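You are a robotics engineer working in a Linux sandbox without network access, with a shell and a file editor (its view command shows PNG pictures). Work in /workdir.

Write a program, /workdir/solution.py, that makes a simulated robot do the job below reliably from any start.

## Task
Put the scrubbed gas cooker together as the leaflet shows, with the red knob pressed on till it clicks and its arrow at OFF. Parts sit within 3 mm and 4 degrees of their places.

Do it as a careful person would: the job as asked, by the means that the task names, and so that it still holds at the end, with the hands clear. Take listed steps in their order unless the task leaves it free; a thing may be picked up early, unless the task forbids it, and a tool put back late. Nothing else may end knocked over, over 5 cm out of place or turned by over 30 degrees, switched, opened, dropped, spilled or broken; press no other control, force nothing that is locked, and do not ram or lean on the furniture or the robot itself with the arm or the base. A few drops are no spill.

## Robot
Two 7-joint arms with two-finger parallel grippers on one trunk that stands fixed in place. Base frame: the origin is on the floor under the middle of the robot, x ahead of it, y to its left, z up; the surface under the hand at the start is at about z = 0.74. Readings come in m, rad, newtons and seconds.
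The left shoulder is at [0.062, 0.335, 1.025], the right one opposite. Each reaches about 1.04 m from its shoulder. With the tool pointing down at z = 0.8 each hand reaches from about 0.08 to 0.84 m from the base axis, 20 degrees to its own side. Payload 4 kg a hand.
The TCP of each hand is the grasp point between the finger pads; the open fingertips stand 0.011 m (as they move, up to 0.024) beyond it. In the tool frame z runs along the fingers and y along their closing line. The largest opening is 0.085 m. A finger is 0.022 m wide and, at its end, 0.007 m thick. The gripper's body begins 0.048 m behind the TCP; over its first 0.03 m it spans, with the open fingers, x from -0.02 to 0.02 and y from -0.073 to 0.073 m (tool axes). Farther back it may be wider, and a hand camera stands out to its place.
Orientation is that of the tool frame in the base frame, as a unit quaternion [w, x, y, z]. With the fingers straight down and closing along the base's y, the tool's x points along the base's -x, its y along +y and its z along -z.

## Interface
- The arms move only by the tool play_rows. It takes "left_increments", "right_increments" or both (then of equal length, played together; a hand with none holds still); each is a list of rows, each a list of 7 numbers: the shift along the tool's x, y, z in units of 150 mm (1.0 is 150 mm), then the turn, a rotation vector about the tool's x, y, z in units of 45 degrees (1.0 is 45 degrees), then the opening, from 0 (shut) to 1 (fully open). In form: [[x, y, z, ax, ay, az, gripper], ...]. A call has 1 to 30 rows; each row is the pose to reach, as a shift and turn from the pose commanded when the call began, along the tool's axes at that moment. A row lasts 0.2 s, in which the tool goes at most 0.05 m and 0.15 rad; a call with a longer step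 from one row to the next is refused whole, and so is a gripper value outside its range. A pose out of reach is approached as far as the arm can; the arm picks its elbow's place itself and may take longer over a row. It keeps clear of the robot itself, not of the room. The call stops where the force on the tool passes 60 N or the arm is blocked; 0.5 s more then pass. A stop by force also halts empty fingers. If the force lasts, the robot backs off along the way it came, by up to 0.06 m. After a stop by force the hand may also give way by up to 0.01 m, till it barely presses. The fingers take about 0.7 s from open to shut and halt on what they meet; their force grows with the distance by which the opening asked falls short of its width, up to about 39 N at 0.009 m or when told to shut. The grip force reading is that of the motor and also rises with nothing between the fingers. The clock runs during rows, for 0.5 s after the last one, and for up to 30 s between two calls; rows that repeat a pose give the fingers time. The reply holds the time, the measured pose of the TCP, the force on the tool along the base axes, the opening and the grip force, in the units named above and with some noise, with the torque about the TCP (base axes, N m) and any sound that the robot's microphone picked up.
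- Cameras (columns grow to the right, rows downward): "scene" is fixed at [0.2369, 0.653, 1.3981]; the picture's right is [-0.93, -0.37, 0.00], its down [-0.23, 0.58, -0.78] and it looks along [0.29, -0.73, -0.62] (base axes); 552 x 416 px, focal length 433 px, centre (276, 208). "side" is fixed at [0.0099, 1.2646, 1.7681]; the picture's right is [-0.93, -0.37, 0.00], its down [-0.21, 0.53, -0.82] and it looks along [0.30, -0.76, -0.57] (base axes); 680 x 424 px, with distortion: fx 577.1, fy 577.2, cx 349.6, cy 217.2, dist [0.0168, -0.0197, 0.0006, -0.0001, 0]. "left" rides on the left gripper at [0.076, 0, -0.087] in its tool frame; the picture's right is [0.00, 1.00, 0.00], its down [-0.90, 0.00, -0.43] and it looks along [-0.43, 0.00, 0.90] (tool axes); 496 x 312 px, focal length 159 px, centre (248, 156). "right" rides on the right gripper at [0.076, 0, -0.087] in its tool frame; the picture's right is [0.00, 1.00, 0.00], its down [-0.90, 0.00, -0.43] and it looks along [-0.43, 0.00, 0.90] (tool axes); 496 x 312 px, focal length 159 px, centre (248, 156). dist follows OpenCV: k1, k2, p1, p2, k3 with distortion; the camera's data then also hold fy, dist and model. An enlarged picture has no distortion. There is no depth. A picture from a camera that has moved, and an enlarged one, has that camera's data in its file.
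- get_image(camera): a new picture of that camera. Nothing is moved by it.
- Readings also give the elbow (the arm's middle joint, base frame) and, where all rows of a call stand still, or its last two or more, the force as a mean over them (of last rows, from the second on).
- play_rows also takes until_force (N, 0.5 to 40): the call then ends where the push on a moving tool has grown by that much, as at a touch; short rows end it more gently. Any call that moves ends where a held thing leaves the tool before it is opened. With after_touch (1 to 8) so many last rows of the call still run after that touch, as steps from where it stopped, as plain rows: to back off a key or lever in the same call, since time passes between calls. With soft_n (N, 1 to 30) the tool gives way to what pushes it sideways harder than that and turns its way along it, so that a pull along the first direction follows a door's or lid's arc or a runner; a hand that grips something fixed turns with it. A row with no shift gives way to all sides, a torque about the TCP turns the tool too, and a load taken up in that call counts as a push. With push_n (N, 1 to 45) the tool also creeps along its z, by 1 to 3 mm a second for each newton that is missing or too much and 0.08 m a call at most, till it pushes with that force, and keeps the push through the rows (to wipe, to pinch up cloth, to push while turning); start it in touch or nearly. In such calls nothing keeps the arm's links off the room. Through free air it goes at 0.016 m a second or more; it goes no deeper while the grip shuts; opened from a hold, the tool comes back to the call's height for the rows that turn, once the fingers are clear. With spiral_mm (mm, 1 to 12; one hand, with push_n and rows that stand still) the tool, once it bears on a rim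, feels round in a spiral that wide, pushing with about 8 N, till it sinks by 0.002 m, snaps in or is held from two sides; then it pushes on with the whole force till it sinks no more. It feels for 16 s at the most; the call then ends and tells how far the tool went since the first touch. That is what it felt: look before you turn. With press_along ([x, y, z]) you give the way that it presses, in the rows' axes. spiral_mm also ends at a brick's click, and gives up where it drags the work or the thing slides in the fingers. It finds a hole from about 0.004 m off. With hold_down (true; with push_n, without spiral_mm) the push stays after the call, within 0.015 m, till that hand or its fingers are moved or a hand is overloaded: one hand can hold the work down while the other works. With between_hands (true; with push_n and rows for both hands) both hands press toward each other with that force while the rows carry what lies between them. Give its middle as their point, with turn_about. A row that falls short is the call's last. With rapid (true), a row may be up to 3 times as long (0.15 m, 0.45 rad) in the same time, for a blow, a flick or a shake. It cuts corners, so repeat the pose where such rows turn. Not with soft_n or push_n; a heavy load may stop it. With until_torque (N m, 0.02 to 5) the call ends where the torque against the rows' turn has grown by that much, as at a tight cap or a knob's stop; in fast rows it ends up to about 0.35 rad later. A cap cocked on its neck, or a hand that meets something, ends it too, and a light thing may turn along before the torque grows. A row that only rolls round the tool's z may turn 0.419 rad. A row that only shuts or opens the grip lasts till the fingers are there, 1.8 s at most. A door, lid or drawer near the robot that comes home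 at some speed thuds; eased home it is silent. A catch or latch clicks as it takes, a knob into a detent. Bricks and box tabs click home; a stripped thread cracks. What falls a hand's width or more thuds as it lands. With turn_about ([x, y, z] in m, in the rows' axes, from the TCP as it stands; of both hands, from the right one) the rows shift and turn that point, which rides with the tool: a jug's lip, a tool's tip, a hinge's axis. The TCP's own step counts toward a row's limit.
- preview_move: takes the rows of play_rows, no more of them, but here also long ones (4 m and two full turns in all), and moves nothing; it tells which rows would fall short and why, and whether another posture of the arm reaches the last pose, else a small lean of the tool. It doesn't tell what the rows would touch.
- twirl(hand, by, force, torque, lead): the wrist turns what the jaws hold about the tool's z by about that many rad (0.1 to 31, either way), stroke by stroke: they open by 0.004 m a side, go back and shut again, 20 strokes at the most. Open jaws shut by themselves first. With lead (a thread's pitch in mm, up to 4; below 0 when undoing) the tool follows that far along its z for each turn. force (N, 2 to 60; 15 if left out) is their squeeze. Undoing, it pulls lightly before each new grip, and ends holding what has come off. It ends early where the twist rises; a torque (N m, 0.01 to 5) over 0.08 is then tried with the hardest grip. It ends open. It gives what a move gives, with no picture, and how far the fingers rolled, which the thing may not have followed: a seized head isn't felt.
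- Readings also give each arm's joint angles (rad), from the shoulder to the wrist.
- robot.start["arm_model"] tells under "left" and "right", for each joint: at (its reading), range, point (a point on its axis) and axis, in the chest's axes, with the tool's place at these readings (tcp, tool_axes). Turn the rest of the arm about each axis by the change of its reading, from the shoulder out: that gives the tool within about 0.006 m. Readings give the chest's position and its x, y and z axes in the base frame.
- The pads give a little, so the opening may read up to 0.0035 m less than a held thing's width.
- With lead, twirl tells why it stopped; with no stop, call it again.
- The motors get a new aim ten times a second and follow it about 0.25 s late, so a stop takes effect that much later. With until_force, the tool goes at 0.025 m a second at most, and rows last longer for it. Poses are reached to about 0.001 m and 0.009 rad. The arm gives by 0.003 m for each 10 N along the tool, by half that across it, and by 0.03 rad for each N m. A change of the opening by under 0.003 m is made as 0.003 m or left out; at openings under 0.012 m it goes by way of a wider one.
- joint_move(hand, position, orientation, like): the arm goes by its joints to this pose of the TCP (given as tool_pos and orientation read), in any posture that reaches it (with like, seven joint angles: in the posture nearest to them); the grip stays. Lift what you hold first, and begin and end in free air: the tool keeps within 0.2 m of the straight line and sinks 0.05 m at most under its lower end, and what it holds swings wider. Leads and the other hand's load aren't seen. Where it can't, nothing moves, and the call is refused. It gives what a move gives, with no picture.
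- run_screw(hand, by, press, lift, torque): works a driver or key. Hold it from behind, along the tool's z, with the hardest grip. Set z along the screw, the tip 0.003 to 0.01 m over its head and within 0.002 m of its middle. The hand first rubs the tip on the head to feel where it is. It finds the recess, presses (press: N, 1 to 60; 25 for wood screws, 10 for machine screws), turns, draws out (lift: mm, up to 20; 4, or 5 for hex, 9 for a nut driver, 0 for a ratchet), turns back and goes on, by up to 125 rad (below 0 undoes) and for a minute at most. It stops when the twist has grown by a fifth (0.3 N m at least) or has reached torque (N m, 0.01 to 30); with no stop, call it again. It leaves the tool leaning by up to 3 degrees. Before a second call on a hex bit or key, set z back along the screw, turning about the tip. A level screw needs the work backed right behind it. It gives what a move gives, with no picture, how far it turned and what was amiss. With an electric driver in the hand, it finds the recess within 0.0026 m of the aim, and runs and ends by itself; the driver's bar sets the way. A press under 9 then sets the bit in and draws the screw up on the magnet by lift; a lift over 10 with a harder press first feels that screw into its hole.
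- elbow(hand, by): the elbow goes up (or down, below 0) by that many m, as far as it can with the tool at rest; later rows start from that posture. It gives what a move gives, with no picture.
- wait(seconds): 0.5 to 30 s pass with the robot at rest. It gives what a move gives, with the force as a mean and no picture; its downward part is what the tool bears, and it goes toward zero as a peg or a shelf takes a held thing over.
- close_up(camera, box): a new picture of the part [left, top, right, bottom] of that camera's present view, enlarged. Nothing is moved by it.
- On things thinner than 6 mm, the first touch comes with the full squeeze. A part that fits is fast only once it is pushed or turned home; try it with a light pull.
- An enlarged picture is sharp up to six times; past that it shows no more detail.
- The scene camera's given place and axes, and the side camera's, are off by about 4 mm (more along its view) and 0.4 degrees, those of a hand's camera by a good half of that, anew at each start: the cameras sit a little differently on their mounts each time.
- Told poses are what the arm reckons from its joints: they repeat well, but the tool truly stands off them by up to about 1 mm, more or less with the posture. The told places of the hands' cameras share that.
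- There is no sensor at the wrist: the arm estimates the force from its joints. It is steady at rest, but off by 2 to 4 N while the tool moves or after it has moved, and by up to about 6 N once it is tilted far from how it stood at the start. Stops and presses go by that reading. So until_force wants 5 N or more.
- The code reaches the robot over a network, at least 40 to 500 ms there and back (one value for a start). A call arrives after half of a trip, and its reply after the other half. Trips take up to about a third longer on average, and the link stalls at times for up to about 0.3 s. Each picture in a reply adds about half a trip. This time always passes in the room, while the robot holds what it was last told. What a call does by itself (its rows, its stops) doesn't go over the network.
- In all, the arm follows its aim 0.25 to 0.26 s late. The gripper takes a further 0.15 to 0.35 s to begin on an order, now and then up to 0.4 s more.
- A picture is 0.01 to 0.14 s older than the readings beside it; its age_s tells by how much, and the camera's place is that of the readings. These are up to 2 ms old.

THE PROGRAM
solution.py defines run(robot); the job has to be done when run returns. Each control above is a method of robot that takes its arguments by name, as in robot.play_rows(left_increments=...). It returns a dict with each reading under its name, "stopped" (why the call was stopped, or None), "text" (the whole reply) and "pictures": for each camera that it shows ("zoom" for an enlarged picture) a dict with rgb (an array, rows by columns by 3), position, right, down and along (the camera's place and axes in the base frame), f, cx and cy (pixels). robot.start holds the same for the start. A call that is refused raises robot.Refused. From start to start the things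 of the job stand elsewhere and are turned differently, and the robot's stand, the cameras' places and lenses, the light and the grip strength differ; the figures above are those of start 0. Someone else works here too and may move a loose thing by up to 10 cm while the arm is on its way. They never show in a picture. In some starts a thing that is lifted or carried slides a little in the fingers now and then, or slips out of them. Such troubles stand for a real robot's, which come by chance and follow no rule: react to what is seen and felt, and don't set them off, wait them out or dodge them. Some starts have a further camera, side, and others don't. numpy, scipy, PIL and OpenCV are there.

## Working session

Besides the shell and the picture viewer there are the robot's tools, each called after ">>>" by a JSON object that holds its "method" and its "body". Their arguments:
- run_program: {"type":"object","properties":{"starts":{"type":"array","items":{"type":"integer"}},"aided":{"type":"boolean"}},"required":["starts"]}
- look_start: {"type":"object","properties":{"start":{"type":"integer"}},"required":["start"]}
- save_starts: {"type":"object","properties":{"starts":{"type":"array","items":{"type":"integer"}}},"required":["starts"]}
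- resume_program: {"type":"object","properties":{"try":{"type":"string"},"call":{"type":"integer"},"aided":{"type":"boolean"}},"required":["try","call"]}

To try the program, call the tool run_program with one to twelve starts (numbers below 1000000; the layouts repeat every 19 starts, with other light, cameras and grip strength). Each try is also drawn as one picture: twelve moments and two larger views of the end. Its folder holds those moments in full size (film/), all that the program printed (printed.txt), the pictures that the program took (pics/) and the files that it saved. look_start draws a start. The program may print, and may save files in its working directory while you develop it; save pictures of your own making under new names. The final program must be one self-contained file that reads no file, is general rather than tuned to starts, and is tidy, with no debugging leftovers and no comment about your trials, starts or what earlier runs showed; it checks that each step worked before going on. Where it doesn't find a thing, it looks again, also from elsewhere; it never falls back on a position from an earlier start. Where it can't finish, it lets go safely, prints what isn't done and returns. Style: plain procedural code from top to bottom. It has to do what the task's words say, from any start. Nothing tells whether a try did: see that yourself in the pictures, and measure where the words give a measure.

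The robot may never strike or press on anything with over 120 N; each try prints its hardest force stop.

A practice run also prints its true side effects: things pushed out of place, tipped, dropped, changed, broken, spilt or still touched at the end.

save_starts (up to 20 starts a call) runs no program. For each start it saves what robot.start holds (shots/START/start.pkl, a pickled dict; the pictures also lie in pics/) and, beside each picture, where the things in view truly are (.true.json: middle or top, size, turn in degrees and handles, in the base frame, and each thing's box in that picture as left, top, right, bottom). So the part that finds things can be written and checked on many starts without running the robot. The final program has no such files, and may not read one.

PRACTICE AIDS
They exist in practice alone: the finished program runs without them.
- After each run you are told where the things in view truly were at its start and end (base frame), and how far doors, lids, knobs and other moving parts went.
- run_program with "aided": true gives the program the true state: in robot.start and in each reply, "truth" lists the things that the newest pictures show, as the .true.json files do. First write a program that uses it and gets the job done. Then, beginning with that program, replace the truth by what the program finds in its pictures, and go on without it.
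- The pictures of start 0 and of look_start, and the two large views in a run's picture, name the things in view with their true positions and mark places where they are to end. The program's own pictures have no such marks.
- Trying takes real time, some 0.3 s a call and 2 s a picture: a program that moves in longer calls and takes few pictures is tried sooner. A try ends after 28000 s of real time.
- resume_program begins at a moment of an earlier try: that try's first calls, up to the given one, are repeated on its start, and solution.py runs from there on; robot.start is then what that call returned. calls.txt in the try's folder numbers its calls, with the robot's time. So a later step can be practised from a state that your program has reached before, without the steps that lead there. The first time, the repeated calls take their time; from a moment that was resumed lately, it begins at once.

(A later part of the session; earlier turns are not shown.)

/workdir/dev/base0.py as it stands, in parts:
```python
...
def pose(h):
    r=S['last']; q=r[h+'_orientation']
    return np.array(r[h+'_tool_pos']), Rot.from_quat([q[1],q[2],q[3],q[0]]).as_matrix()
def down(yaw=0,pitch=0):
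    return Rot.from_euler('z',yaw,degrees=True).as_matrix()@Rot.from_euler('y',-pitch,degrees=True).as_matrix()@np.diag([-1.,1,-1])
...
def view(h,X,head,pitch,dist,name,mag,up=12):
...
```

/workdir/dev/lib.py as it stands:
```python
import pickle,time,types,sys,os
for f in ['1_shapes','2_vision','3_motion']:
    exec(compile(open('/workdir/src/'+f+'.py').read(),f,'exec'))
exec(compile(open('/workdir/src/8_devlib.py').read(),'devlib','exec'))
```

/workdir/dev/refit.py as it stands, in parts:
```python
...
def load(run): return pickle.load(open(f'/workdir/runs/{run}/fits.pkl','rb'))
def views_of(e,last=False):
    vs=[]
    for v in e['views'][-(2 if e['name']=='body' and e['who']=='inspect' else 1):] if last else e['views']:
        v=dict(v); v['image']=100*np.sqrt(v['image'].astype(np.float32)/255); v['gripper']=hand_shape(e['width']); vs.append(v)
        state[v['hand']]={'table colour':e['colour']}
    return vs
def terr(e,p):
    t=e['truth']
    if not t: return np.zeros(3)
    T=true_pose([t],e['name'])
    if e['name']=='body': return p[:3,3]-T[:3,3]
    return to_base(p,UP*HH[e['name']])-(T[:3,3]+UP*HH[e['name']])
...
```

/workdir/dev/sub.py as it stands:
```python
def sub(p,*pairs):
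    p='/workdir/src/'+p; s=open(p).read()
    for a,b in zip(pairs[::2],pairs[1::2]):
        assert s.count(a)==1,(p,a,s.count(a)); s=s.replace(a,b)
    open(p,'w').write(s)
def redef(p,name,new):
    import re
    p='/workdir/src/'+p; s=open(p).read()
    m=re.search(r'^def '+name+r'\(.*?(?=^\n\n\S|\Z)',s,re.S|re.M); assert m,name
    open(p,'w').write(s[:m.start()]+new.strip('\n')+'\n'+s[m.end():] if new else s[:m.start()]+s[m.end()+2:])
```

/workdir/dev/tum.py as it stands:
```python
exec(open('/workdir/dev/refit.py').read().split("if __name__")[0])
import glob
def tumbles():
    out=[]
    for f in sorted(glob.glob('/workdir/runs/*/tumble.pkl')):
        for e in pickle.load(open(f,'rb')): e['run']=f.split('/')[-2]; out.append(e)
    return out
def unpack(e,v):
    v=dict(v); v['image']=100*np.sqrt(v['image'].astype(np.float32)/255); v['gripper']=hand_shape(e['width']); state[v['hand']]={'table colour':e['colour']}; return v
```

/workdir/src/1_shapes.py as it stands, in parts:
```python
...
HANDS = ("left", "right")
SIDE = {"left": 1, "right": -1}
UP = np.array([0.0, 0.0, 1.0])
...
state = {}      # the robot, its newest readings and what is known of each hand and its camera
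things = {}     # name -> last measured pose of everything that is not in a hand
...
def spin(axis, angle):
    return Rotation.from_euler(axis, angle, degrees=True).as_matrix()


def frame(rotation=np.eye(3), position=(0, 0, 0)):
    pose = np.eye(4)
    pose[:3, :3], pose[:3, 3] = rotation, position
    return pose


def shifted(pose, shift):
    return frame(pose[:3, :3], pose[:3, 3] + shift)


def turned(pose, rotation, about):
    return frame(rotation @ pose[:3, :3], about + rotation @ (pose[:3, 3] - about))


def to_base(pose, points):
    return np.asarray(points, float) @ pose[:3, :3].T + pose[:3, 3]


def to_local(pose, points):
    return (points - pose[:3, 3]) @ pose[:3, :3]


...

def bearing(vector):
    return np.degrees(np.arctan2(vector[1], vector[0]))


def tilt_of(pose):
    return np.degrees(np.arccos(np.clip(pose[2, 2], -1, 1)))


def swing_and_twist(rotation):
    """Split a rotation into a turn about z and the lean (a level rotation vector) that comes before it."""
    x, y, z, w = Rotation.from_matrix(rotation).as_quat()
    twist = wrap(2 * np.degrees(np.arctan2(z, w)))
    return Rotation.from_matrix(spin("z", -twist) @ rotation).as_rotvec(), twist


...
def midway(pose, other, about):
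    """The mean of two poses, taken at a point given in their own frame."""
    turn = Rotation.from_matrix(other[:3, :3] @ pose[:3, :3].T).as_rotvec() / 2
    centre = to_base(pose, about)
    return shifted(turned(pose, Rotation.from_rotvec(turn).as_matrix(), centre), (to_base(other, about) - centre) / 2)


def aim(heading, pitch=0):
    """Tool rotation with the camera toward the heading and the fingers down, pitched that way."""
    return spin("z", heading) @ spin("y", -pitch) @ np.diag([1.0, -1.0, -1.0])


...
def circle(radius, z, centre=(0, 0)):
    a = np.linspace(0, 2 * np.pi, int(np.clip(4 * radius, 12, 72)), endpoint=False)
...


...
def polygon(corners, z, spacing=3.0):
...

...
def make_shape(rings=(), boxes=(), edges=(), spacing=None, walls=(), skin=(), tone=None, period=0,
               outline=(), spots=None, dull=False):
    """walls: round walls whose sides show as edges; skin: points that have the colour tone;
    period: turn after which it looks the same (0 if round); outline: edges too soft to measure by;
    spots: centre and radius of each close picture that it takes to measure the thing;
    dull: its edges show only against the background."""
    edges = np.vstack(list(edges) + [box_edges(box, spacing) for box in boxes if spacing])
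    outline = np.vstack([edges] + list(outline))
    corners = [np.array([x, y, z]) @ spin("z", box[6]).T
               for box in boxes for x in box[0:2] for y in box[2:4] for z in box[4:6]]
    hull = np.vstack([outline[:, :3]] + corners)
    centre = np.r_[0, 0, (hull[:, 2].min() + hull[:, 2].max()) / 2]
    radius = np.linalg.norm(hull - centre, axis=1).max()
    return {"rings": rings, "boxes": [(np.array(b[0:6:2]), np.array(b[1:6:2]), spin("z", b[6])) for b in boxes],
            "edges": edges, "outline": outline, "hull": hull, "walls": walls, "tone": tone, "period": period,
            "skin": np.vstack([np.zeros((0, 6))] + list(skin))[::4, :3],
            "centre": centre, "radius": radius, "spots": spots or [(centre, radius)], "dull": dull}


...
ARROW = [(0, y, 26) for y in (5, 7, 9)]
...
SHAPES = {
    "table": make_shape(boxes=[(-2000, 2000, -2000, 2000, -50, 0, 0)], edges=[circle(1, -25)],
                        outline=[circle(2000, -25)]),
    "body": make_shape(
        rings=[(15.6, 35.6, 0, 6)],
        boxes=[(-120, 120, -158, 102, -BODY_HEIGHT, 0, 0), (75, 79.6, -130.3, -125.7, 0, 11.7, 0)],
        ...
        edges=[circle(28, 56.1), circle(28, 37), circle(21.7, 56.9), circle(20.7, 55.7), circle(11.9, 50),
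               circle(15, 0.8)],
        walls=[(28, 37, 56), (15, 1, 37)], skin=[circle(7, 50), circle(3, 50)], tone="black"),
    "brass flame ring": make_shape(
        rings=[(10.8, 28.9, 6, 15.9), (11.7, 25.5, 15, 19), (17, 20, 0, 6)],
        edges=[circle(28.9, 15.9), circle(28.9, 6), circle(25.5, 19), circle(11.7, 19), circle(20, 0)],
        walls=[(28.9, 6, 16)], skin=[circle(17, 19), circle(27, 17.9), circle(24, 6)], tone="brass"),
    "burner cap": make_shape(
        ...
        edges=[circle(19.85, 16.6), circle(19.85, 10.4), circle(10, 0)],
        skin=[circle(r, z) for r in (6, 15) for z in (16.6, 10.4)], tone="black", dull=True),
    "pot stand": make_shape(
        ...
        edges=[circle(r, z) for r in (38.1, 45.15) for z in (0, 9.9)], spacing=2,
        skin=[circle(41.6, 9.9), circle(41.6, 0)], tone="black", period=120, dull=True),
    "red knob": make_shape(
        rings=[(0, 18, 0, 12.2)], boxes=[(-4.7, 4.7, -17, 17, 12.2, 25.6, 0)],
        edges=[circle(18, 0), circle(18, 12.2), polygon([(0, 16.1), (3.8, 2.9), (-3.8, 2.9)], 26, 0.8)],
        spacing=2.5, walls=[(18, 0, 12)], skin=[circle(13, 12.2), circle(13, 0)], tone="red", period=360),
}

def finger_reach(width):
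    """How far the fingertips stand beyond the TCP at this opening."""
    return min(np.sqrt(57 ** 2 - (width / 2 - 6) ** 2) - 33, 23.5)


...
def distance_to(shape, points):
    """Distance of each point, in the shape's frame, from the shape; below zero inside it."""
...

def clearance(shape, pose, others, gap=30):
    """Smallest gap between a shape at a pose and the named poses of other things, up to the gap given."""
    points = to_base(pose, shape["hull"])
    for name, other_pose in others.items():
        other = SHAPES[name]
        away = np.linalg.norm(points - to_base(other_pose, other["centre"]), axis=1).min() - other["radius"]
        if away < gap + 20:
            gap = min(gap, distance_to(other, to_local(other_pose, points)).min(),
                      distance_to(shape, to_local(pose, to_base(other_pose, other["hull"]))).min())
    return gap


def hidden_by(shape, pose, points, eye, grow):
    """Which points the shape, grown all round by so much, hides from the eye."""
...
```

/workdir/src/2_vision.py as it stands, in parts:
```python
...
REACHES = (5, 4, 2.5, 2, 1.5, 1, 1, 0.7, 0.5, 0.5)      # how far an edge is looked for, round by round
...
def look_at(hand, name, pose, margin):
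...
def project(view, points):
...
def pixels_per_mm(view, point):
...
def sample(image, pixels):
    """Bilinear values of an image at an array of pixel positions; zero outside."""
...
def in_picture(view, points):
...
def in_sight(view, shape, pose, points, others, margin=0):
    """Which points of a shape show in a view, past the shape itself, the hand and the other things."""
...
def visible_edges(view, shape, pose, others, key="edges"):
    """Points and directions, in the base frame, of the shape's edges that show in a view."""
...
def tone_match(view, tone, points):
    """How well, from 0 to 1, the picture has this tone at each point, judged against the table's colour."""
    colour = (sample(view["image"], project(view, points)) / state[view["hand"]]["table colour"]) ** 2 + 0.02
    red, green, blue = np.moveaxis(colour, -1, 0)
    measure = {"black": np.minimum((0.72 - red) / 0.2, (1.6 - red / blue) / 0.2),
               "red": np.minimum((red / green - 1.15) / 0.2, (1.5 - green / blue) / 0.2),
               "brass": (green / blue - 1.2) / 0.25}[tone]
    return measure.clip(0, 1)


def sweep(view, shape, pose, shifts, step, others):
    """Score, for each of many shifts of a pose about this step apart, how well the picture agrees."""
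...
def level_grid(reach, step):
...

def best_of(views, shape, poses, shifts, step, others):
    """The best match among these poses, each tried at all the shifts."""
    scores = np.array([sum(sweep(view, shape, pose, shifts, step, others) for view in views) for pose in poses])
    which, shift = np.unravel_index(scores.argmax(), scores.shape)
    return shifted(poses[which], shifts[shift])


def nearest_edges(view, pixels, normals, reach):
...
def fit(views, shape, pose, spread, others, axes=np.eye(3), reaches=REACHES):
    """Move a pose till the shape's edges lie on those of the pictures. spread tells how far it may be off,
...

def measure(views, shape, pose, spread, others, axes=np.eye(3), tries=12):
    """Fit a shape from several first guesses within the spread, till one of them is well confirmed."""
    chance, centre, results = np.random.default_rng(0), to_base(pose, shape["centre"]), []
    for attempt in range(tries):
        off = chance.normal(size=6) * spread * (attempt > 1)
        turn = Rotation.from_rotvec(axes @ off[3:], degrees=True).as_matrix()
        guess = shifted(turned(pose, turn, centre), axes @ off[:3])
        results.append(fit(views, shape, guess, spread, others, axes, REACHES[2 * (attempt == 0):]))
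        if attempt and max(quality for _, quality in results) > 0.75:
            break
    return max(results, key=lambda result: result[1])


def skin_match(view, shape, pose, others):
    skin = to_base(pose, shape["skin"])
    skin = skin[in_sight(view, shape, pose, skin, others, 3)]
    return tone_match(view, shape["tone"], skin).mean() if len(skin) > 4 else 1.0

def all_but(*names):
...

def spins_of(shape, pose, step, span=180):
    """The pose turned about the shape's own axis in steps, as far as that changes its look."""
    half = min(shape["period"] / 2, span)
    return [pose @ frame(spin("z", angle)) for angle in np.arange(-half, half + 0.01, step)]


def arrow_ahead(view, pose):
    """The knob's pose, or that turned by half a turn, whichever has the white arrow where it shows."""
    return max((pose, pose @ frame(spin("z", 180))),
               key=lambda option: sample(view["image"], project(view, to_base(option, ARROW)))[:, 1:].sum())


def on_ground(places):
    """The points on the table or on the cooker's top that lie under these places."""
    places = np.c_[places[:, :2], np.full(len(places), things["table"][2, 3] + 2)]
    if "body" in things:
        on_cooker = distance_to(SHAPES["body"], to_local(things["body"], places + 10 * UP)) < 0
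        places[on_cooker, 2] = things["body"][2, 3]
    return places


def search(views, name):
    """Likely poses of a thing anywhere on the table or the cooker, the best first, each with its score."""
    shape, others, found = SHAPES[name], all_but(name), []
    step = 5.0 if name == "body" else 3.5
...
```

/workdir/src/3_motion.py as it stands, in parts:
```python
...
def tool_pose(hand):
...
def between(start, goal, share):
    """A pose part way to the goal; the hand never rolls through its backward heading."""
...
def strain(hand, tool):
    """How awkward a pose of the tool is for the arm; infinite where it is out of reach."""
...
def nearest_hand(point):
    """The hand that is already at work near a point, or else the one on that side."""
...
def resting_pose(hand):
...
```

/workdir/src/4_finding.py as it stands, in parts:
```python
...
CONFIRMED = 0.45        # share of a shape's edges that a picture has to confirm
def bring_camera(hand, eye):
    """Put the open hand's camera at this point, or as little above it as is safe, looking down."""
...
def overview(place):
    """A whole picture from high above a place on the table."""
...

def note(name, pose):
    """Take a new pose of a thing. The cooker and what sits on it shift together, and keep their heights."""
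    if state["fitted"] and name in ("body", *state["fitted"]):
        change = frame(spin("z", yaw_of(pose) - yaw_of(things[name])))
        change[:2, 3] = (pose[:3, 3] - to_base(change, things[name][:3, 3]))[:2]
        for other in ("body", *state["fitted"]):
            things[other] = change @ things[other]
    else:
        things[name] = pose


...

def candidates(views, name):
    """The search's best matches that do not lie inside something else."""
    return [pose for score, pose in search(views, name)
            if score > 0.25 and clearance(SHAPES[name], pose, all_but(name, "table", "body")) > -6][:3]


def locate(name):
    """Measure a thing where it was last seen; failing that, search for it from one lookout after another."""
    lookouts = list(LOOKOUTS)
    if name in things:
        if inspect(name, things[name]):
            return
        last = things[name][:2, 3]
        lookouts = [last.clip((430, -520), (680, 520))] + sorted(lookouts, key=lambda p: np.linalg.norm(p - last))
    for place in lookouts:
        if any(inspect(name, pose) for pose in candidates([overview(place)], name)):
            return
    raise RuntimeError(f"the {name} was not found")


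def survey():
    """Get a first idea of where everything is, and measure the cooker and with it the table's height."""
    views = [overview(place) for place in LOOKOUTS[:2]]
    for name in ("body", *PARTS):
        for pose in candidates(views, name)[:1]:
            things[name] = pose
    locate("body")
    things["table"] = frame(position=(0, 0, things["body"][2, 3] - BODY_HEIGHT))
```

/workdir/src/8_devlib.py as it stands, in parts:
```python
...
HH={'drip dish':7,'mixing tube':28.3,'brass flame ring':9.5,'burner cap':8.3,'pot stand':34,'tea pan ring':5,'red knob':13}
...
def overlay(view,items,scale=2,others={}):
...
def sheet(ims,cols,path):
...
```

```bash
cd /workdir && cat > dev/ik.py <<'E'
exec(open('/workdir/dev/lib.py').read())
from scipy.optimize import least_squares
np.set_printoptions(precision=0,suppress=True,linewidth=200)
S=pickle.load(open('/workdir/shots/0/start.pkl','rb'))
def fk(h,q):
    m=S['arm_model'][h]; T=np.eye(4); el=None
    for k in range(7):
        T=T@turned(np.eye(4),Rotation.from_rotvec(np.array(m['axis'][k])*(q[k]-m['at'][k])).as_matrix(),1000*np.array(m['point'][k]))
        if k==2: el=to_base(T,1000*np.array(m['point'][3]))+(0,0,1025)
    return shifted(T@frame(np.array(m['tool_axes']).T,1000*np.array(m['tcp'])),1025*UP),el
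def ik(h,goal,q):
    for _ in range(30):
        T,_e=fk(h,q); f=lambda T2:np.r_[(T2[:3,3]-T[:3,3])/300,Rotation.from_matrix(T2[:3,:3]@T[:3,:3].T).as_rotvec()]
        J=np.array([f(fk(h,q+1e-4*e)[0])/1e-4 for e in np.eye(7)]).T
        q=q+J.T@np.linalg.solve(J@J.T+1e-3*np.eye(6),f(goal))
        if np.abs(f(goal)).max()<1e-3: break
    return q
def path(h,goal):
    q=ik(h,resting_pose(h),np.array([0,0,0,2,0,.9,0.]))
    for s in np.linspace(0,1,12): q=ik(h,between(resting_pose(h),goal,s),q)
    return q
if __name__=='__main__':
  for h in HANDS:
    for pitch in (45,90):
      for roll in (-135,-90,0,90,135,180):
        g=frame(aim(-90*SIDE[h],pitch)@spin('z',roll),(520,0,1000)); q=path(h,g)
        print(h,pitch,roll,'twist %.0f'%swing_and_twist(g[:3,:3]@aim(0).T)[1],'strain %.1f'%strain(h,g),np.degrees(q),fk(h,q)[1])
E
python3 dev/ik.py; head -c 1500 runs/015_start9/calls.txt | head -3
```

```text
left 45 -135 twist 45 strain 0.3 [  8.  30.  -8.  93. -50.  56. -31.] [ 270.  306. 1389.]
left 45 -90 twist 0 strain 0.0 [  6.  30. -11.  93. -49.  55.  13.] [ 272.  311. 1388.]
left 45 0 twist -90 strain 0.5 [  5.  31. -12.  93. -48.  54. 103.] [ 273.  316. 1388.]
left 45 90 twist -180 strain inf [ -7.  34. -33.  92. -34.  48. 183.] [ 290.  366. 1375.]
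left 45 135 twist 135 strain 1.8 [  13.   30.   -1.   93.  -53.   58. -118.] [ 266.  289. 1390.]
left 45 180 twist 90 strain 0.9 [ 10.  30.  -5.  93. -51.  57. -75.] [ 268.  298. 1389.]
left 90 -135 twist 45 strain 0.2 [ -8.  53. -15. 103. -87.  78.  20.] [ 392.  379. 1279.]
left 90 -90 twist 0 strain 0.0 [ -6.  53. -14. 104. -87.  79.  66.] [ 392.  373. 1280.]
left 90 0 twist -90 strain 0.6 [  7.  52.   7. 104. -95.  94. 155.] [ 389.  296. 1285.]
left 90 90 twist -180 strain inf [-155.  -58. -141.  103.   73. -118.   60.] [ 381.  165. 1242.]
left 90 135 twist 135 strain 1.6 [ -6.  53. -12. 104. -88.  80. -69.] [ 392.  368. 1281.]
left 90 180 twist 90 strain 0.7 [ -7.  53. -15. 103. -87.  79. -24.] [ 392.  377. 1279.]
right 45 -135 twist -135 strain 1.8 [  13.   30.   -1.   93.  -53.   58. -118.] [ 266. -289. 1390.]
right 45 -90 twist -180 strain inf [  15.   30.    2.   93.  -55.   59. -162.] [ 264. -281. 1390.]
right 45 0 twist 90 strain 0.5 [  5.  31. -12.  93. -48.  54. 103.] [ 273. -316. 1388.]
right 45 90 twist 0 strain 0.0 [  6.  30. -11.  93. -49.  55.  13.] [ 272. -311. 1388.]
right 45 135 twist -45 strain 0.3 [  8.  30.  -8.  93. -50.  56. -31.] [ 270. -306. 1389.]
right 45 180 twist -90 strain 0.9 [ 10.  30.  -5.  93. -51.  57. -75.] [ 268. -298. 1389.]
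right 90 -135 twist -135 strain 1.6 [ -6.  53. -12. 104. -88.  80. -69.] [ 392. -368. 1281.]
right 90 -90 twist -180 strain inf [  -5.   52.  -11.  104.  -88.   82. -114.] [ 391. -362. 1282.]
right 90 0 twist 90 strain 0.6 [  7.  52.   7. 104. -95.  94. 155.] [ 389. -296. 1285.]
right 90 90 twist 0 strain 0.0 [ -6.  53. -14. 104. -87.  79.  66.] [ 392. -373. 1280.]
right 90 135 twist -45 strain 0.2 [ -8.  53. -15. 104. -87.  78.  21.] [ 392. -379. 1279.]
right 90 180 twist -90 strain 0.7 [ -7.  53. -15. 104. -87.  79. -24.] [ 392. -377. 1279.]
1 6.8 s joint_move
2 13.7 s joint_move
3 16.3 s play_rows
```

```bash
cd /workdir && cat > dev/t_cap.py <<'E'
exec(open('/workdir/dev/tum.py').read())
sh=SHAPES['burner cap']; rows=[]
def stat(v,pose):
    # unevenness of the face that shows
    g=level_grid(16,0.8); g=g[np.hypot(g[:,0],g[:,1])<16.5]; P=to_base(pose,g+(0,0,16.6))
    s=pixels_per_mm(v,P[0]); im=cv2.GaussianBlur(v['image'].mean(axis=2),(0,0),0.5*s)
    val=sample(im[...,None],project(v,P))[:,0]; x,y=g[:,0]/16,g[:,1]/16
    A=np.c_[1+0*x,x,y,x*x,x*y,y*y]; r=val-A@np.linalg.lstsq(A,val,rcond=None)[0]
    im2=cv2.GaussianBlur(v['image'].mean(axis=2),(0,0),1.5*s); d=sample((im-im2)[...,None],project(v,P[np.hypot(x,y)<0.9]))[:,0]
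    return r.std(),d.std(),val.mean()
for f in sorted(glob.glob('runs/01[456]*/fits.pkl')):
    for k,e in enumerate(pickle.load(open(f,'rb'))):
        if e['name']=='burner cap' and e['q']>0.6 and e['who'] in('inspect','pick_up','measure_load'):
            v=views_of(e,True)[0]; rows.append((e['truth']['tilt']>90,e['who'],*stat(v,e['out']),f[5:-9],k))
for flip in (False,True):
    for who in ('inspect','pick_up','measure_load'):
        R=[r for r in rows if r[0]==flip and r[1]==who]; a=np.array([r[2:5] for r in R])
        np.set_printoptions(precision=2)
        print(flip,who,len(R),'quad',np.percentile(a[:,0],[0,50,90,100]),'dog',np.percentile(a[:,1],[0,50,90,100]),max(R,key=lambda r:r[3])[5:])
E
python3 dev/t_cap.py
```

```text
False inspect 76 quad [0.33 0.43 0.52 0.63] dog [0.08 0.16 0.23 0.29] ('015_start10', 38)
False pick_up 24 quad [0.56 0.87 1.86 2.27] dog [0.13 0.2  0.31 0.34] ('014_start3', 42)
False measure_load 52 quad [1.17 2.46 3.34 3.89] dog [0.18 0.42 0.6  0.66] ('014_start1', 36)
True inspect 9 quad [1.43 3.17 3.48 3.52] dog [0.68 1.27 1.32 1.34] ('015_start10', 54)
True pick_up 2 quad [3.29 3.47 3.61 3.65] dog [1.09 1.27 1.42 1.46] ('015_start10', 49)
True measure_load 6 quad [3.79 3.87 4.03 4.06] dog [1.5  1.61 1.75 1.88] ('015_start10', 50)
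```

```bash
cd /workdir && cat > dev/t_meas.py <<'E'
exec(open('/workdir/dev/tum.py').read())
def allfits(views, shape, pose, spread, others, axes, tries):
    chance, centre, results = np.random.default_rng(0), to_base(pose, shape["centre"]), []
    for attempt in range(tries):
        off = chance.normal(size=6) * spread * (attempt > 1)
        turn = Rotation.from_rotvec(axes @ off[3:], degrees=True).as_matrix()
        guess = shifted(turned(pose, turn, centre), axes @ off[:3])
        p,q=fit(views, shape, guess, spread, others, axes, REACHES[2 * (attempt == 0):])
        d=np.r_[(to_base(p,shape['centre'])-centre)@axes, Rotation.from_matrix(p[:3,:3]@pose[:3,:3].T).as_rotvec(degrees=True)@axes]/spread
        results.append((p,q,d@d))
        if attempt and max(r[1] for r in results)>0.93: break
    return results
out=[]
for f in sorted(glob.glob('runs/01[45]*/fits.pkl'))[int(sys.argv[1])::2]:
    for k,e in enumerate(pickle.load(open(f,'rb'))):
        if e['who']=='measure_load' and e['truth'] and e['truth']['tilt']<90 and e['q']>0.45:
            vs=views_of(e); R=allfits(vs,SHAPES[e['name']],e['pose'],np.array(e['spread']),{},vs[0]['tool'][:3,:3],24)
            out.append((f[5:-9],k,e['name'],e['truth']['tilt'],[(terr(e,p),tilt_of(p),q,d) for p,q,d in R]))
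pickle.dump(out,open(f'dev/o/meas{sys.argv[1]}.pkl','wb'))
E
export OMP_NUM_THREADS=1; time (python3 dev/t_meas.py 0 & python3 dev/t_meas.py 1; wait); python3 - <<'E'
import pickle,numpy as np
np.set_printoptions(precision=2,suppress=True)
D=sum([pickle.load(open(f'/workdir/dev/o/meas{k}.pkl','rb')) for k in (0,1)],[])
for name in sorted({d[2] for d in D}):
    for thr,pen in ((0.75,0),(0.9,0),(0.9,0.01),(0.9,0.02)):
        E=[]
        for run,k,n,tt,R in D:
            if n!=name or (run=='015_start11' and n=='red knob' and 70<=k<80) or (run=='014_start3' and n=='red knob'): continue
            m=next((i for i in range(1,len(R)) if max(r[2] for r in R[:i+1])>thr),len(R)-1)
            r=max(R[:m+1],key=lambda r:r[2]-pen*r[3]); E.append((np.hypot(*r[0][:2]),abs(r[0][2]),abs(r[1]-tt),r[2]))
        E=np.array(E); print(name[:10].ljust(10),thr,pen,len(E),'rms',np.sqrt((E**2).mean(0)),'max',E.max(0)[:3],'minq %.2f'%E[:,3].min())
E
```

```text
brass flam 0.75 0 48 rms [1.47 0.67 0.36 0.94] max [2.55 1.71 0.72] minq 0.90
brass flam 0.9 0 48 rms [1.47 0.67 0.36 0.94] max [2.55 1.71 0.72] minq 0.90
brass flam 0.9 0.01 48 rms [1.47 0.67 0.36 0.94] max [2.55 1.71 0.72] minq 0.90
brass flam 0.9 0.02 48 rms [1.47 0.67 0.36 0.94] max [2.55 1.71 0.72] minq 0.90
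burner cap 0.75 0 44 rms [1.4  1.48 0.72 0.98] max [2.39 3.56 1.77] minq 0.86
burner cap 0.9 0 44 rms [1.39 1.44 0.96 0.98] max [2.39 2.65 3.95] minq 0.88
burner cap 0.9 0.01 44 rms [1.4  1.48 0.76 0.98] max [2.4  3.56 1.77] minq 0.88
burner cap 0.9 0.02 44 rms [1.4  1.48 0.72 0.98] max [2.4  3.56 1.77] minq 0.86
drip dish  0.75 0 48 rms [1.51 1.11 0.44 0.81] max [3.06 2.87 0.97] minq 0.64
drip dish  0.9 0 48 rms [1.47 1.11 0.42 0.82] max [3.06 2.87 0.85] minq 0.64
drip dish  0.9 0.01 48 rms [1.49 1.13 0.43 0.82] max [3.06 2.87 0.89] minq 0.64
drip dish  0.9 0.02 48 rms [1.49 1.14 0.44 0.81] max [3.06 2.87 0.89] minq 0.64
mixing tub 0.75 0 48 rms [1.46 0.52 0.44 0.93] max [2.49 1.15 1.29] minq 0.83
mixing tub 0.9 0 48 rms [1.45 0.53 0.64 0.93] max [2.34 1.15 2.39] minq 0.86
mixing tub 0.9 0.01 48 rms [1.47 0.53 0.58 0.93] max [2.63 1.15 2.39] minq 0.86
mixing tub 0.9 0.02 48 rms [1.46 0.53 0.5  0.93] max [2.63 1.15 1.29] minq 0.83
pot stand  0.75 0 45 rms [1.35 0.95 0.34 0.86] max [2.37 2.24 0.84] minq 0.76
pot stand  0.9 0 45 rms [1.34 0.93 0.35 0.87] max [2.34 2.01 0.75] minq 0.77
pot stand  0.9 0.01 45 rms [1.34 0.93 0.35 0.87] max [2.34 2.01 0.75] minq 0.77
pot stand  0.9 0.02 45 rms [1.34 0.93 0.35 0.87] max [2.34 2.01 0.75] minq 0.77
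red knob   0.75 0 40 rms [1.39 0.87 0.88 0.93] max [2.27 1.49 4.35] minq 0.80
red knob   0.9 0 40 rms [1.37 0.9  0.56 0.94] max [2.27 1.58 0.9 ] minq 0.88
red knob   0.9 0.01 40 rms [1.38 0.9  0.55 0.94] max [2.38 1.58 0.9 ] minq 0.88
red knob   0.9 0.02 40 rms [1.38 0.9  0.56 0.94] max [2.38 1.58 0.9 ] minq 0.88
tea pan ri 0.75 0 42 rms [1.36 0.67 0.35 0.96] max [2.15 1.39 0.7 ] minq 0.88
tea pan ri 0.9 0 42 rms [1.36 0.68 0.38 0.96] max [2.15 1.39 0.94] minq 0.90
tea pan ri 0.9 0.01 42 rms [1.36 0.68 0.38 0.96] max [2.15 1.39 0.94] minq 0.90
tea pan ri 0.9 0.02 42 rms [1.36 0.68 0.35 0.96] max [2.15 1.39 0.7 ] minq 0.89
real	0m52.330s
user	1m38.457s
sys	0m0.345s
```

```bash
cd /workdir && cp -r src dev/o/src_015 && python3 - <<'E'
exec(open('/workdir/dev/sub.py').read())
sub('1_shapes.py',
'''def bearing(vector):''','''def other_hand(hand):
    return HANDS[hand == "left"]


def bearing(vector):''',
'''               outline=(), spots=None, dull=False):''','''               outline=(), spots=None, dull=False, rests=()):''',
'''    dull: its edges show only against the background."""''','''    dull: its edges show only against the background;
    rests: the ways it may lie after a fall, as how far it has tipped over and rolled about its own axis."""''',
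'''            "centre": centre, "radius": radius, "spots": spots or [(centre, radius)], "dull": dull}''',
'''            "centre": centre, "radius": radius, "spots": spots or [(centre, radius)], "dull": dull,
            "rests": [(0, 0), *rests]}''',
'''               circle(15, 0.8)],
        walls=[(28, 37, 56), (15, 1, 37)], skin=[circle(7, 50), circle(3, 50)], tone="black"),''',
'''               circle(15, 0.8), circle(15, 37)],
        walls=[(28, 37, 56), (15, 1, 37)], skin=[circle(7, 50), circle(3, 50)], tone="black",
        rests=[(69, 0), (90, 0), (180, 0)]),''',
'''(11.7, 25.5, 15, 19), (17, 20, 0, 6)],
        edges=[circle(28.9, 15.9), circle(28.9, 6), circle(25.5, 19), circle(11.7, 19), circle(20, 0)],
        walls=[(28.9, 6, 16)], skin=[circle(17, 19), circle(27, 17.9), circle(24, 6)], tone="brass"),''',
'''(11.7, 25.5, 15, 19), (10.8, 20, 0, 6)],
        edges=[circle(28.9, 15.9), circle(28.9, 6), circle(25.5, 19), circle(11.7, 19), circle(20, 0),
               circle(10.8, 0)],
        walls=[(28.9, 6, 16)], skin=[circle(17, 19), circle(27, 17.9), circle(24, 6), circle(16, 0)], tone="brass",
        rests=[(180, 0)]),''',
'''for z in (16.6, 10.4)], tone="black", dull=True),''','''for z in (16.6, 10.4)], tone="black", dull=True,
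        rests=[(180, 0), (47, 0)]),''',
'''tone="black", period=120, dull=True),''','''tone="black", period=120, dull=True,
        rests=[(20, roll) for roll in range(0, 120, 30)]),''',
'''        edges=[circle(18, 0), circle(18, 12.2), polygon([(0, 16.1), (3.8, 2.9), (-3.8, 2.9)], 26, 0.8)],
        spacing=2.5, walls=[(18, 0, 12)], skin=[circle(13, 12.2), circle(13, 0)], tone="red", period=360),''',
'''        edges=[circle(18, 0), circle(18, 12.2), circle(3, 0),
               polygon([(0, 16.1), (3.8, 2.9), (-3.8, 2.9)], 26, 0.8)],
        spacing=2.5, walls=[(18, 0, 12)], skin=[circle(13, 12.2), circle(13, 0), circle(18, 6)], tone="red",
        period=360, rests=[(180, 0), (135, 0)] + [(92, roll) for roll in range(0, 180, 30)]),''',
'''def finger_reach(width):''','''def footing(shape, pose):
    """The point under a shape's middle that is level with its lowest point."""
    return np.r_[to_base(pose, shape["centre"])[:2], to_base(pose, shape["hull"])[:, 2].min()]


def resting_poses(shape, rest, place, step):
    """The poses, a step apart about the vertical, in which a shape lies in this way on the ground at a place."""
    tipped = frame(spin("y", rest[0]) @ spin("z", rest[1]))
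    span = 360 if rest[0] % 180 else shape["period"] or 1
    return [frame(spin("z", yaw), place) @ shifted(tipped, -footing(shape, tipped)) for yaw in np.arange(0, span, step)]


def finger_reach(width):''')
redef('1_shapes.py','clearance','''
def gap_between(shape, pose, other, other_pose):
    return min(distance_to(other, to_local(other_pose, to_base(pose, shape["hull"]))).min(),
               distance_to(shape, to_local(pose, to_base(other_pose, other["hull"]))).min())


def clearance(shape, pose, others, gap=30):
    """Smallest gap between a shape at a pose and the named poses of other things, up to the gap given."""
    points = to_base(pose, shape["hull"])
    for name, other_pose in others.items():
        other = SHAPES[name]
        if np.linalg.norm(points - to_base(other_pose, other["centre"]), axis=1).min() - other["radius"] < gap + 20:
            gap = min(gap, gap_between(shape, pose, other, other_pose))
    return gap
''')
sub('2_vision.py','''"brass": (green / blue - 1.2) / 0.25}''','''"brass": np.maximum((green / blue - 1.2) / 0.25, green - 2.5)}''')
redef('2_vision.py','best_of','''
def best_of(views, shape, poses, shifts, step, others):
    """The best match among these poses, each tried at all the shifts, with its score."""
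    scores = np.array([sum(sweep(view, shape, pose, shifts, step, others) for view in views) for pose in poses])
    which, shift = np.unravel_index(scores.argmax(), scores.shape)
    return scores.max(), shifted(poses[which], shifts[shift])
''')
redef('2_vision.py','measure','''
def measure(views, shape, pose, spread, others, axes=np.eye(3), tries=12):
    """Fit a shape from several first guesses within the spread, till one of them is well confirmed.
    Of fits that are about as good, the one nearest to the given pose is taken."""
    chance, centre, results = np.random.default_rng(0), to_base(pose, shape["centre"]), []
    for attempt in range(tries):
        off = chance.normal(size=6) * spread * (attempt > 1)
        turn = Rotation.from_rotvec(axes @ off[3:], degrees=True).as_matrix()
        guess = shifted(turned(pose, turn, centre), axes @ off[:3])
        result, quality = fit(views, shape, guess, spread, others, axes, REACHES[2 * (attempt == 0):])
        turn = Rotation.from_matrix(result[:3, :3] @ pose[:3, :3].T).as_rotvec(degrees=True)
        off = np.r_[(to_base(result, shape["centre"]) - centre) @ axes, turn @ axes] / np.maximum(spread, 1)
        results.append((quality - 0.03 * np.linalg.norm(off), result, quality))
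        if attempt and max(entry[2] for entry in results) > 0.9:
            break
    return max(results, key=first_of)[1:]
''')
redef('2_vision.py','spins_of','''
def spins_of(shape, pose, step, span):
    """The pose turned about the vertical in steps, by up to the span either way."""
    if not shape["period"] and abs(pose[2, 2]) > 0.999:
        return [pose]
    return [turned(pose, spin("z", angle), to_base(pose, shape["centre"])) for angle in range(-span, span + 1, step)]
''')
redef('2_vision.py','arrow_ahead','''
def arrow_ahead(view, pose):
    """The knob's pose, or that turned by half a turn, whichever has the white arrow where it shows."""
    options = (pose, pose @ frame(spin("z", 180)))
    if not all(in_sight(view, SHAPES["red knob"], option, to_base(option, ARROW), {}).any() for option in options):
        return pose
    return max(options, key=lambda option: sample(view["image"], project(view, to_base(option, ARROW)))[:, 1:].sum())


def stem_shows(view, pose):
    """Whether the upper face of the cap's disc is uneven, as it is when the cap lies upside down."""
    points = level_grid(14, 1)
    points = to_base(pose, points[np.linalg.norm(points, axis=1) < 14.5] + (0, 0, 16.6 if pose[2, 2] > 0 else 10.4))
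    points = points[~hidden_by(view["gripper"], view["tool"], points, view["camera"][:3, 3], 4)]
    fine, coarse = (cv2.GaussianBlur(view["image"], (0, 0), blur * pixels_per_mm(view, pose[:3, 3]))
                    for blur in (0.5, 1.5))
    return len(points) > 100 and sample(fine - coarse, project(view, points)).mean(axis=1).std() > 0.5
''')
redef('2_vision.py','on_ground','''
def on_ground(places):
    """The points on the table, give or take a tray, or on the cooker's top that lie under these places."""
    places = np.c_[places[:, :2], np.full(len(places), things["table"][2, 3] + 2)]
    if "body" in things:
        on_cooker = distance_to(SHAPES["body"], to_local(things["body"], places + 10 * UP)) < 0
        places[on_cooker, 2] = things["body"][2, 3]
    return places
''')
redef('2_vision.py','search','''
def search(view, name, rests):
    """Likely poses of a thing anywhere on the table or the cooker, the best first, each with its score."""
    shape, others, found = SHAPES[name], all_but(name), []
    step, turn = (5.0, 4) if name == "body" else (3.5, 20)
    x, y = np.meshgrid(np.arange(280, 960, step), np.arange(-700, 700, step), indexing="ij")
    places = np.c_[x.ravel(), y.ravel(), np.full(x.size, things["table"][2, 3])]
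    places = places if name == "body" else on_ground(places)
    rays = places - view["camera"][:3, 3]
    places = places[in_picture(view, places) & (np.hypot(rays[:, 0], rays[:, 1]) < -1.25 * rays[:, 2])]
    below = np.r_[view["camera"][:2, 3] + (40, 0), things["table"][2, 3]]
    for rest in rests:
        poses = resting_poses(shape, rest, below, turn)
        scores = np.array([sweep(view, shape, pose, places - below, step, {}) for pose in poses])
        best = scores.max(axis=0)
        for _ in range(3):
            peak = best.argmax()
            pose = shifted(poses[scores[:, peak].argmax()], places[peak] - below)
            best[np.linalg.norm(places - places[peak], axis=1) < 25] = 0
            _, pose = best_of([view], shape, spins_of(shape, pose, turn // 2, turn), level_grid(6, 2), step, others)
            pose, _ = fit([view], shape, pose, (8, 8, 1, 0.01, 0.01, 10), others, reaches=(6, 5, 4, 3))
            found.append((sweep(view, shape, pose, np.zeros((1, 3)), 1, others)[0], pose))
    found.sort(key=lambda entry: -entry[0])
    middles = [to_base(pose, shape["centre"]) for _, pose in found]
    return [entry for k, entry in enumerate(found)
            if all(np.linalg.norm(middles[k] - better) > 15 for better in middles[:k])]
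''')
redef('4_finding.py','inspect','''
def refine(views, name, pose):
    """Measure a thing from a first guess; it is let lean only where that fits clearly better."""
    shape, others = SHAPES[name], all_but(name)
    pose, quality = measure(views, shape, pose, (2.5, 2.5, 2.5, 0.01, 0.01, 2.5), others)
    if name == "red knob":
        pose, quality = measure(views, shape, arrow_ahead(views[0], pose), (1, 1, 1, 0.01, 0.01, 2), others)
    if quality < 0.8 and name not in on_cooker():
        leaning, better = measure(views, shape, pose, (3, 3, 3, 6, 6, 4), others, tries=25)
        if better > quality + 0.15:
            return leaning, better
    return pose, quality


def evidence(views, name, pose, quality):
    """How much speaks for a pose: confirmed edges count for it, missing ones against it."""
    return (quality - 0.35) * sum(len(visible_edges(view, SHAPES[name], pose, all_but(name))[0]) for view in views)


def readings_of(views, name, pose):
    """The poses near this one that the pictures bear out best, whichever way up the thing may lie."""
    shape, others, shifts = SHAPES[name], all_but(name), level_grid(18, 2)
    results = [refine(views, name, pose)]
    if results[0][1] < 0.9 or pose[2, 2] < 0.9999:
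        groups = [spins_of(shape, pose, 4, 12)]
        if name not in on_cooker():
            groups += [resting_poses(shape, rest, footing(shape, pose), 12) for rest in shape["rests"]]
        guesses = sorted((best_of(views, shape, poses, shifts, 2, others) for poses in groups), key=first_of)
        results += [refine(views, name, guess) for _, guess in guesses[-3:]]
    results.sort(key=lambda result: -evidence(views, name, *result))
    return [pose for pose, quality in results[:2] if quality > 0.7 * CONFIRMED]


def agreed_pose(sides, name, options):
    """Of these poses the one that the pictures from both sides confirm best, as the mean of both; or None."""
    shape, results = SHAPES[name], []
    for option in options:
        fits = [refine(views, name, option) for views in sides]
        poses = [pose for pose, _ in fits]
        if (min(quality for _, quality in fits) > (CONFIRMED if option[2, 2] > 0.9 else 0.6)
                and np.linalg.norm(to_base(poses[0], shape["centre"]) - to_base(poses[1], shape["centre"])) < 6):
            total = sum(evidence(views, name, *result) for views, result in zip(sides, fits))
            results.append((total * (1.1 if abs(option[2, 2]) > 0.9999 else 1), midway(*poses, shape["centre"])))
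    if not results:
        return None
    pose = max(results, key=first_of)[1]
    if name == "burner cap" and any(stem_shows(views[0], pose) for views in sides) != (pose[2, 2] < 0):
        return pose @ frame(spin("x", 180), (0, 0, 27))
    return pose


def inspect(name, pose):
    """Measure a thing near this pose from two sides. Tells whether it is there."""
    centre = np.mean([to_base(pose, spot) for spot, _ in SHAPES[name]["spots"]], axis=0)
    hand, sides, options = nearest_hand(centre), [], []
    for side in sorted((-50, 50), key=lambda side: abs(centre[1] + side - tool_pose(hand)[1, 3])):
        bring_camera(hand, centre + (-20, side, 170))
        sides.append(look_at(hand, name, pose, 12 if sides else 22))
        options += readings_of(sides[-1], name, pose)
        if not options:
            return False
        pose = options[0]
    pose = agreed_pose(sides, name, options)
    if pose is not None:
        note(name, pose)
        state["views"] = sides[0] + sides[1]
    return pose is not None
''')
redef('4_finding.py','candidates','''
def candidates(view, name, rests):
    """The search's best matches, with their scores, that do not lie inside something else."""
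    others = all_but(name, "table", "body", *(on_cooker() if name in on_cooker() else ()))
    return [(score, pose) for score, pose in search(view, name, rests)
            if score > 0.25 and clearance(SHAPES[name], pose, others) > -6][:3]
''')
sub('4_finding.py','''        if any(inspect(name, pose) for pose in candidates([overview(place)], name)):''','''        if any(inspect(name, pose) for _, pose in candidates(overview(place), name, SHAPES[name]["rests"])):''',
'''        for pose in candidates(views, name)[:1]:
            things[name] = pose
''','''        found = [entry for view in views for entry in candidates(view, name, [(0, 0)])]
        if found:
            things[name] = max(found, key=first_of)[1]
''',
'''def note(name, pose):''','''def on_cooker():
    """The names of the cooker's body and of the parts that have been fitted to it."""
    return ("body", *state["fitted"])


def note(name, pose):''',
'''    if state["fitted"] and name in ("body", *state["fitted"]):''','''    if state["fitted"] and name in on_cooker():''',
'''        for other in ("body", *state["fitted"]):''','''        for other in on_cooker():''')
E
cat > dev/t_tum.py <<'E'
exec(open('/workdir/dev/tum.py').read())
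exec(compile(open('/workdir/src/4_finding.py').read(),'find','exec'))
state['fitted']=[]; ims=[]
sel=sys.argv[1]; 
for n,e in enumerate(tumbles()):
    name=e['name']
    if sel!='all' and sel not in name: continue
    things.clear(); things.update(e['things']); t=time.time(); sh=SHAPES[name]; c=1000*np.array(e['truth']['centre'])
    over=unpack(e,e['over']); sides=[[unpack(e,v)] for v in e['views']]
    C=candidates(over,name,sh['rests']); t1=time.time()-t
    d=[np.linalg.norm((to_base(p,sh['centre'])-c)[:2]) for s,p in C]
    msg='%s %s tt%3d cand %s'%(e['run'][4:].ljust(7),name[-8:],e['truth']['tilt'],' '.join('%.2f/%d/t%d'%(s,x,tilt_of(p)) for (s,p),x in zip(C,d)))
    near=[p for (s,p),x in zip(C,d) if x<25]
    pose=near[0] if near else resting_poses(sh,(0,0),on_ground(c[None])[0],400)[0]
    opts=[]
    for vs in sides:
        opts+=readings_of(vs,name,pose)
        if opts: pose=opts[0]
    p=agreed_pose(sides,name,opts)
    if p is None: print(msg,'-> NONE',[round(tilt_of(o)) for o in opts]); p=pose
    else: print(msg,'->',to_base(p,UP*HH[name])-c,'tilt %.0f'%tilt_of(p),'q %.2f %.2f'%tuple(refine(vs,name,p)[1] for vs in sides),'%.0f+%.0fs'%(t1,time.time()-t-t1),flush=True)
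    if e['truth']['tilt']>5: ims.append(overlay(sides[0][0],[(sh,p)],1,all_but(name))[:,80:-80])
sheet(ims[:20],5,'/workdir/dev/m.png')
E
OMP_NUM_THREADS=1 python3 dev/t_tum.py all
```

```text
start0  red knob tt135 cand 0.67/4/t179 -> [ 0.5 -0.8 -1.7] tilt 135 q 0.88 0.85 5+24s
start0  pan ring tt 13 cand 0.58/0/t0 -> [ 0.7 -1.7 -0.7] tilt 14 q 0.95 0.89 9+9s
start0  rner cap tt  0 cand 0.78/5/t179 0.58/453/t46 0.49/184/t179 -> [-0.5  2.6 -2. ] tilt 0 q 0.87 1.00 1+5s
start0  ame ring tt  0 cand 0.65/4/t0 -> [0.2 2.4 0.4] tilt 0 q 0.89 0.91 0+6s
start0  ing tube tt 69 cand 0.39/172/t179 0.38/279/t179 0.28/101/t89 -> NONE [70, 69, 70]
start1  red knob tt  0 cand 0.52/0/t179 -> [-0.6 -1.  -1.3] tilt 0 q 0.91 0.85 5+22s
start1  pan ring tt  8 cand 0.53/1/t19 -> [-0.8 -1.4 -1. ] tilt 8 q 0.92 0.97 11+15s
start1  rner cap tt  0 cand 0.80/2/t179 0.66/560/t46 0.66/421/t46 -> [ 1.4  1.2 -0.8] tilt 0 q 0.91 1.00 2+2s
start1  ame ring tt  0 cand 0.62/2/t0 -> [1.2 1.1 0.8] tilt 0 q 0.90 0.87 0+11s
start1  ing tube tt180 cand 0.44/485/t68 0.42/378/t179 0.36/316/t90 -> NONE [180, 69, 180, 180]
start2  red knob tt 88 cand 0.32/2/t92 -> [ 1.   0.4 -0.6] tilt 87 q 0.95 0.86 5+18s
start2  pan ring tt  9 cand 0.58/2/t0 0.53/2/t20 -> [ 0.3 -0.2 -1. ] tilt 9 q 0.93 0.96 9+6s
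start2  rner cap tt  0 cand 0.78/479/t46 0.77/4/t179 0.53/187/t180 -> [-1.   1.3 -1.5] tilt 0 q 0.95 1.00 2+3s
start2  ame ring tt  0 cand 0.56/2/t0 -> [-0.1  1.2  0.3] tilt 0 q 0.85 0.79 0+13s
start3  red knob tt  0 cand 0.43/1/t179 -> [ 0.6  1.3 -0.4] tilt 0 q 0.96 0.91 6+8s
start3  pan ring tt  0 cand 0.64/2/t20 -> [-0.4  1.7 -0.7] tilt 0 q 0.94 0.97 6+8s
start3  rner cap tt  0 cand 0.76/0/t179 0.64/450/t46 0.37/386/t47 -> [-1.4 -0.5 -0.7] tilt 0 q 0.96 0.99 2+1s
start3  ame ring tt164 cand 0.61/1/t179 -> NONE [165, 165, 165, 165]
start3  ing tube tt 69 cand 0.29/384/t0 -> NONE [69, 90, 69, 69]
start4  red knob tt  0 cand 0.52/1/t179 -> [-0.3  0.5 -0.1] tilt 0 q 0.87 0.90 4+16s
start4  pan ring tt  0 cand 0.65/0/t0 0.50/2/t20 -> [-0.6  0.8  0. ] tilt 0 q 0.97 0.92 7+1s
start4  rner cap tt  0 cand 0.78/0/t179 0.50/191/t180 -> [ 0.6 -0.9 -0.8] tilt 0 q 0.91 1.00 3+5s
start4  ame ring tt180 cand 0.55/1/t0 -> [ 0.5 -0.9  0.5] tilt 180 q 0.86 0.87 0+15s
start4  ing tube tt  0 cand 0.50/1/t0 0.30/161/t69 0.30/123/t90 -> [-0.3 -1.3  0.6] tilt 0 q 0.88 0.84 10+13s
start6  red knob tt102 cand  -> [ 0.9  1.8 -0.1] tilt 100 q 0.74 0.91 4+31s
start6  pan ring tt 22 cand 0.55/1/t20 -> [ 0.5  2.3 -1.7] tilt 22 q 0.97 0.93 9+8s
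start6  ing tube tt 69 cand 0.59/347/t179 0.59/394/t69 0.43/332/t69 -> [-1.1 -1.  -0.2] tilt 69 q 0.64 0.63 6+29s
start7  pan ring tt  0 cand 0.62/2/t0 0.54/1/t20 -> [ 2.   0.  -0.1] tilt 0 q 0.93 0.97 5+1s
start7  rner cap tt  0 cand 0.81/1/t0 0.43/522/t46 0.39/503/t46 -> [-1.2 -0.1 -0. ] tilt 0 q 0.91 1.00 2+0s
start7  ame ring tt180 cand 0.63/2/t0 -> [-1.8 -0.5  0.5] tilt 180 q 0.88 0.91 0+12s
start7  ing tube tt 69 cand 0.53/157/t179 0.41/317/t69 -> [-1.3 -0.5  0.1] tilt 69 q 0.85 0.74 7+25s
Still running in the background as job /tmp/bash_jobs.1000/9e9cd5f825b1 (pid 3589).
```

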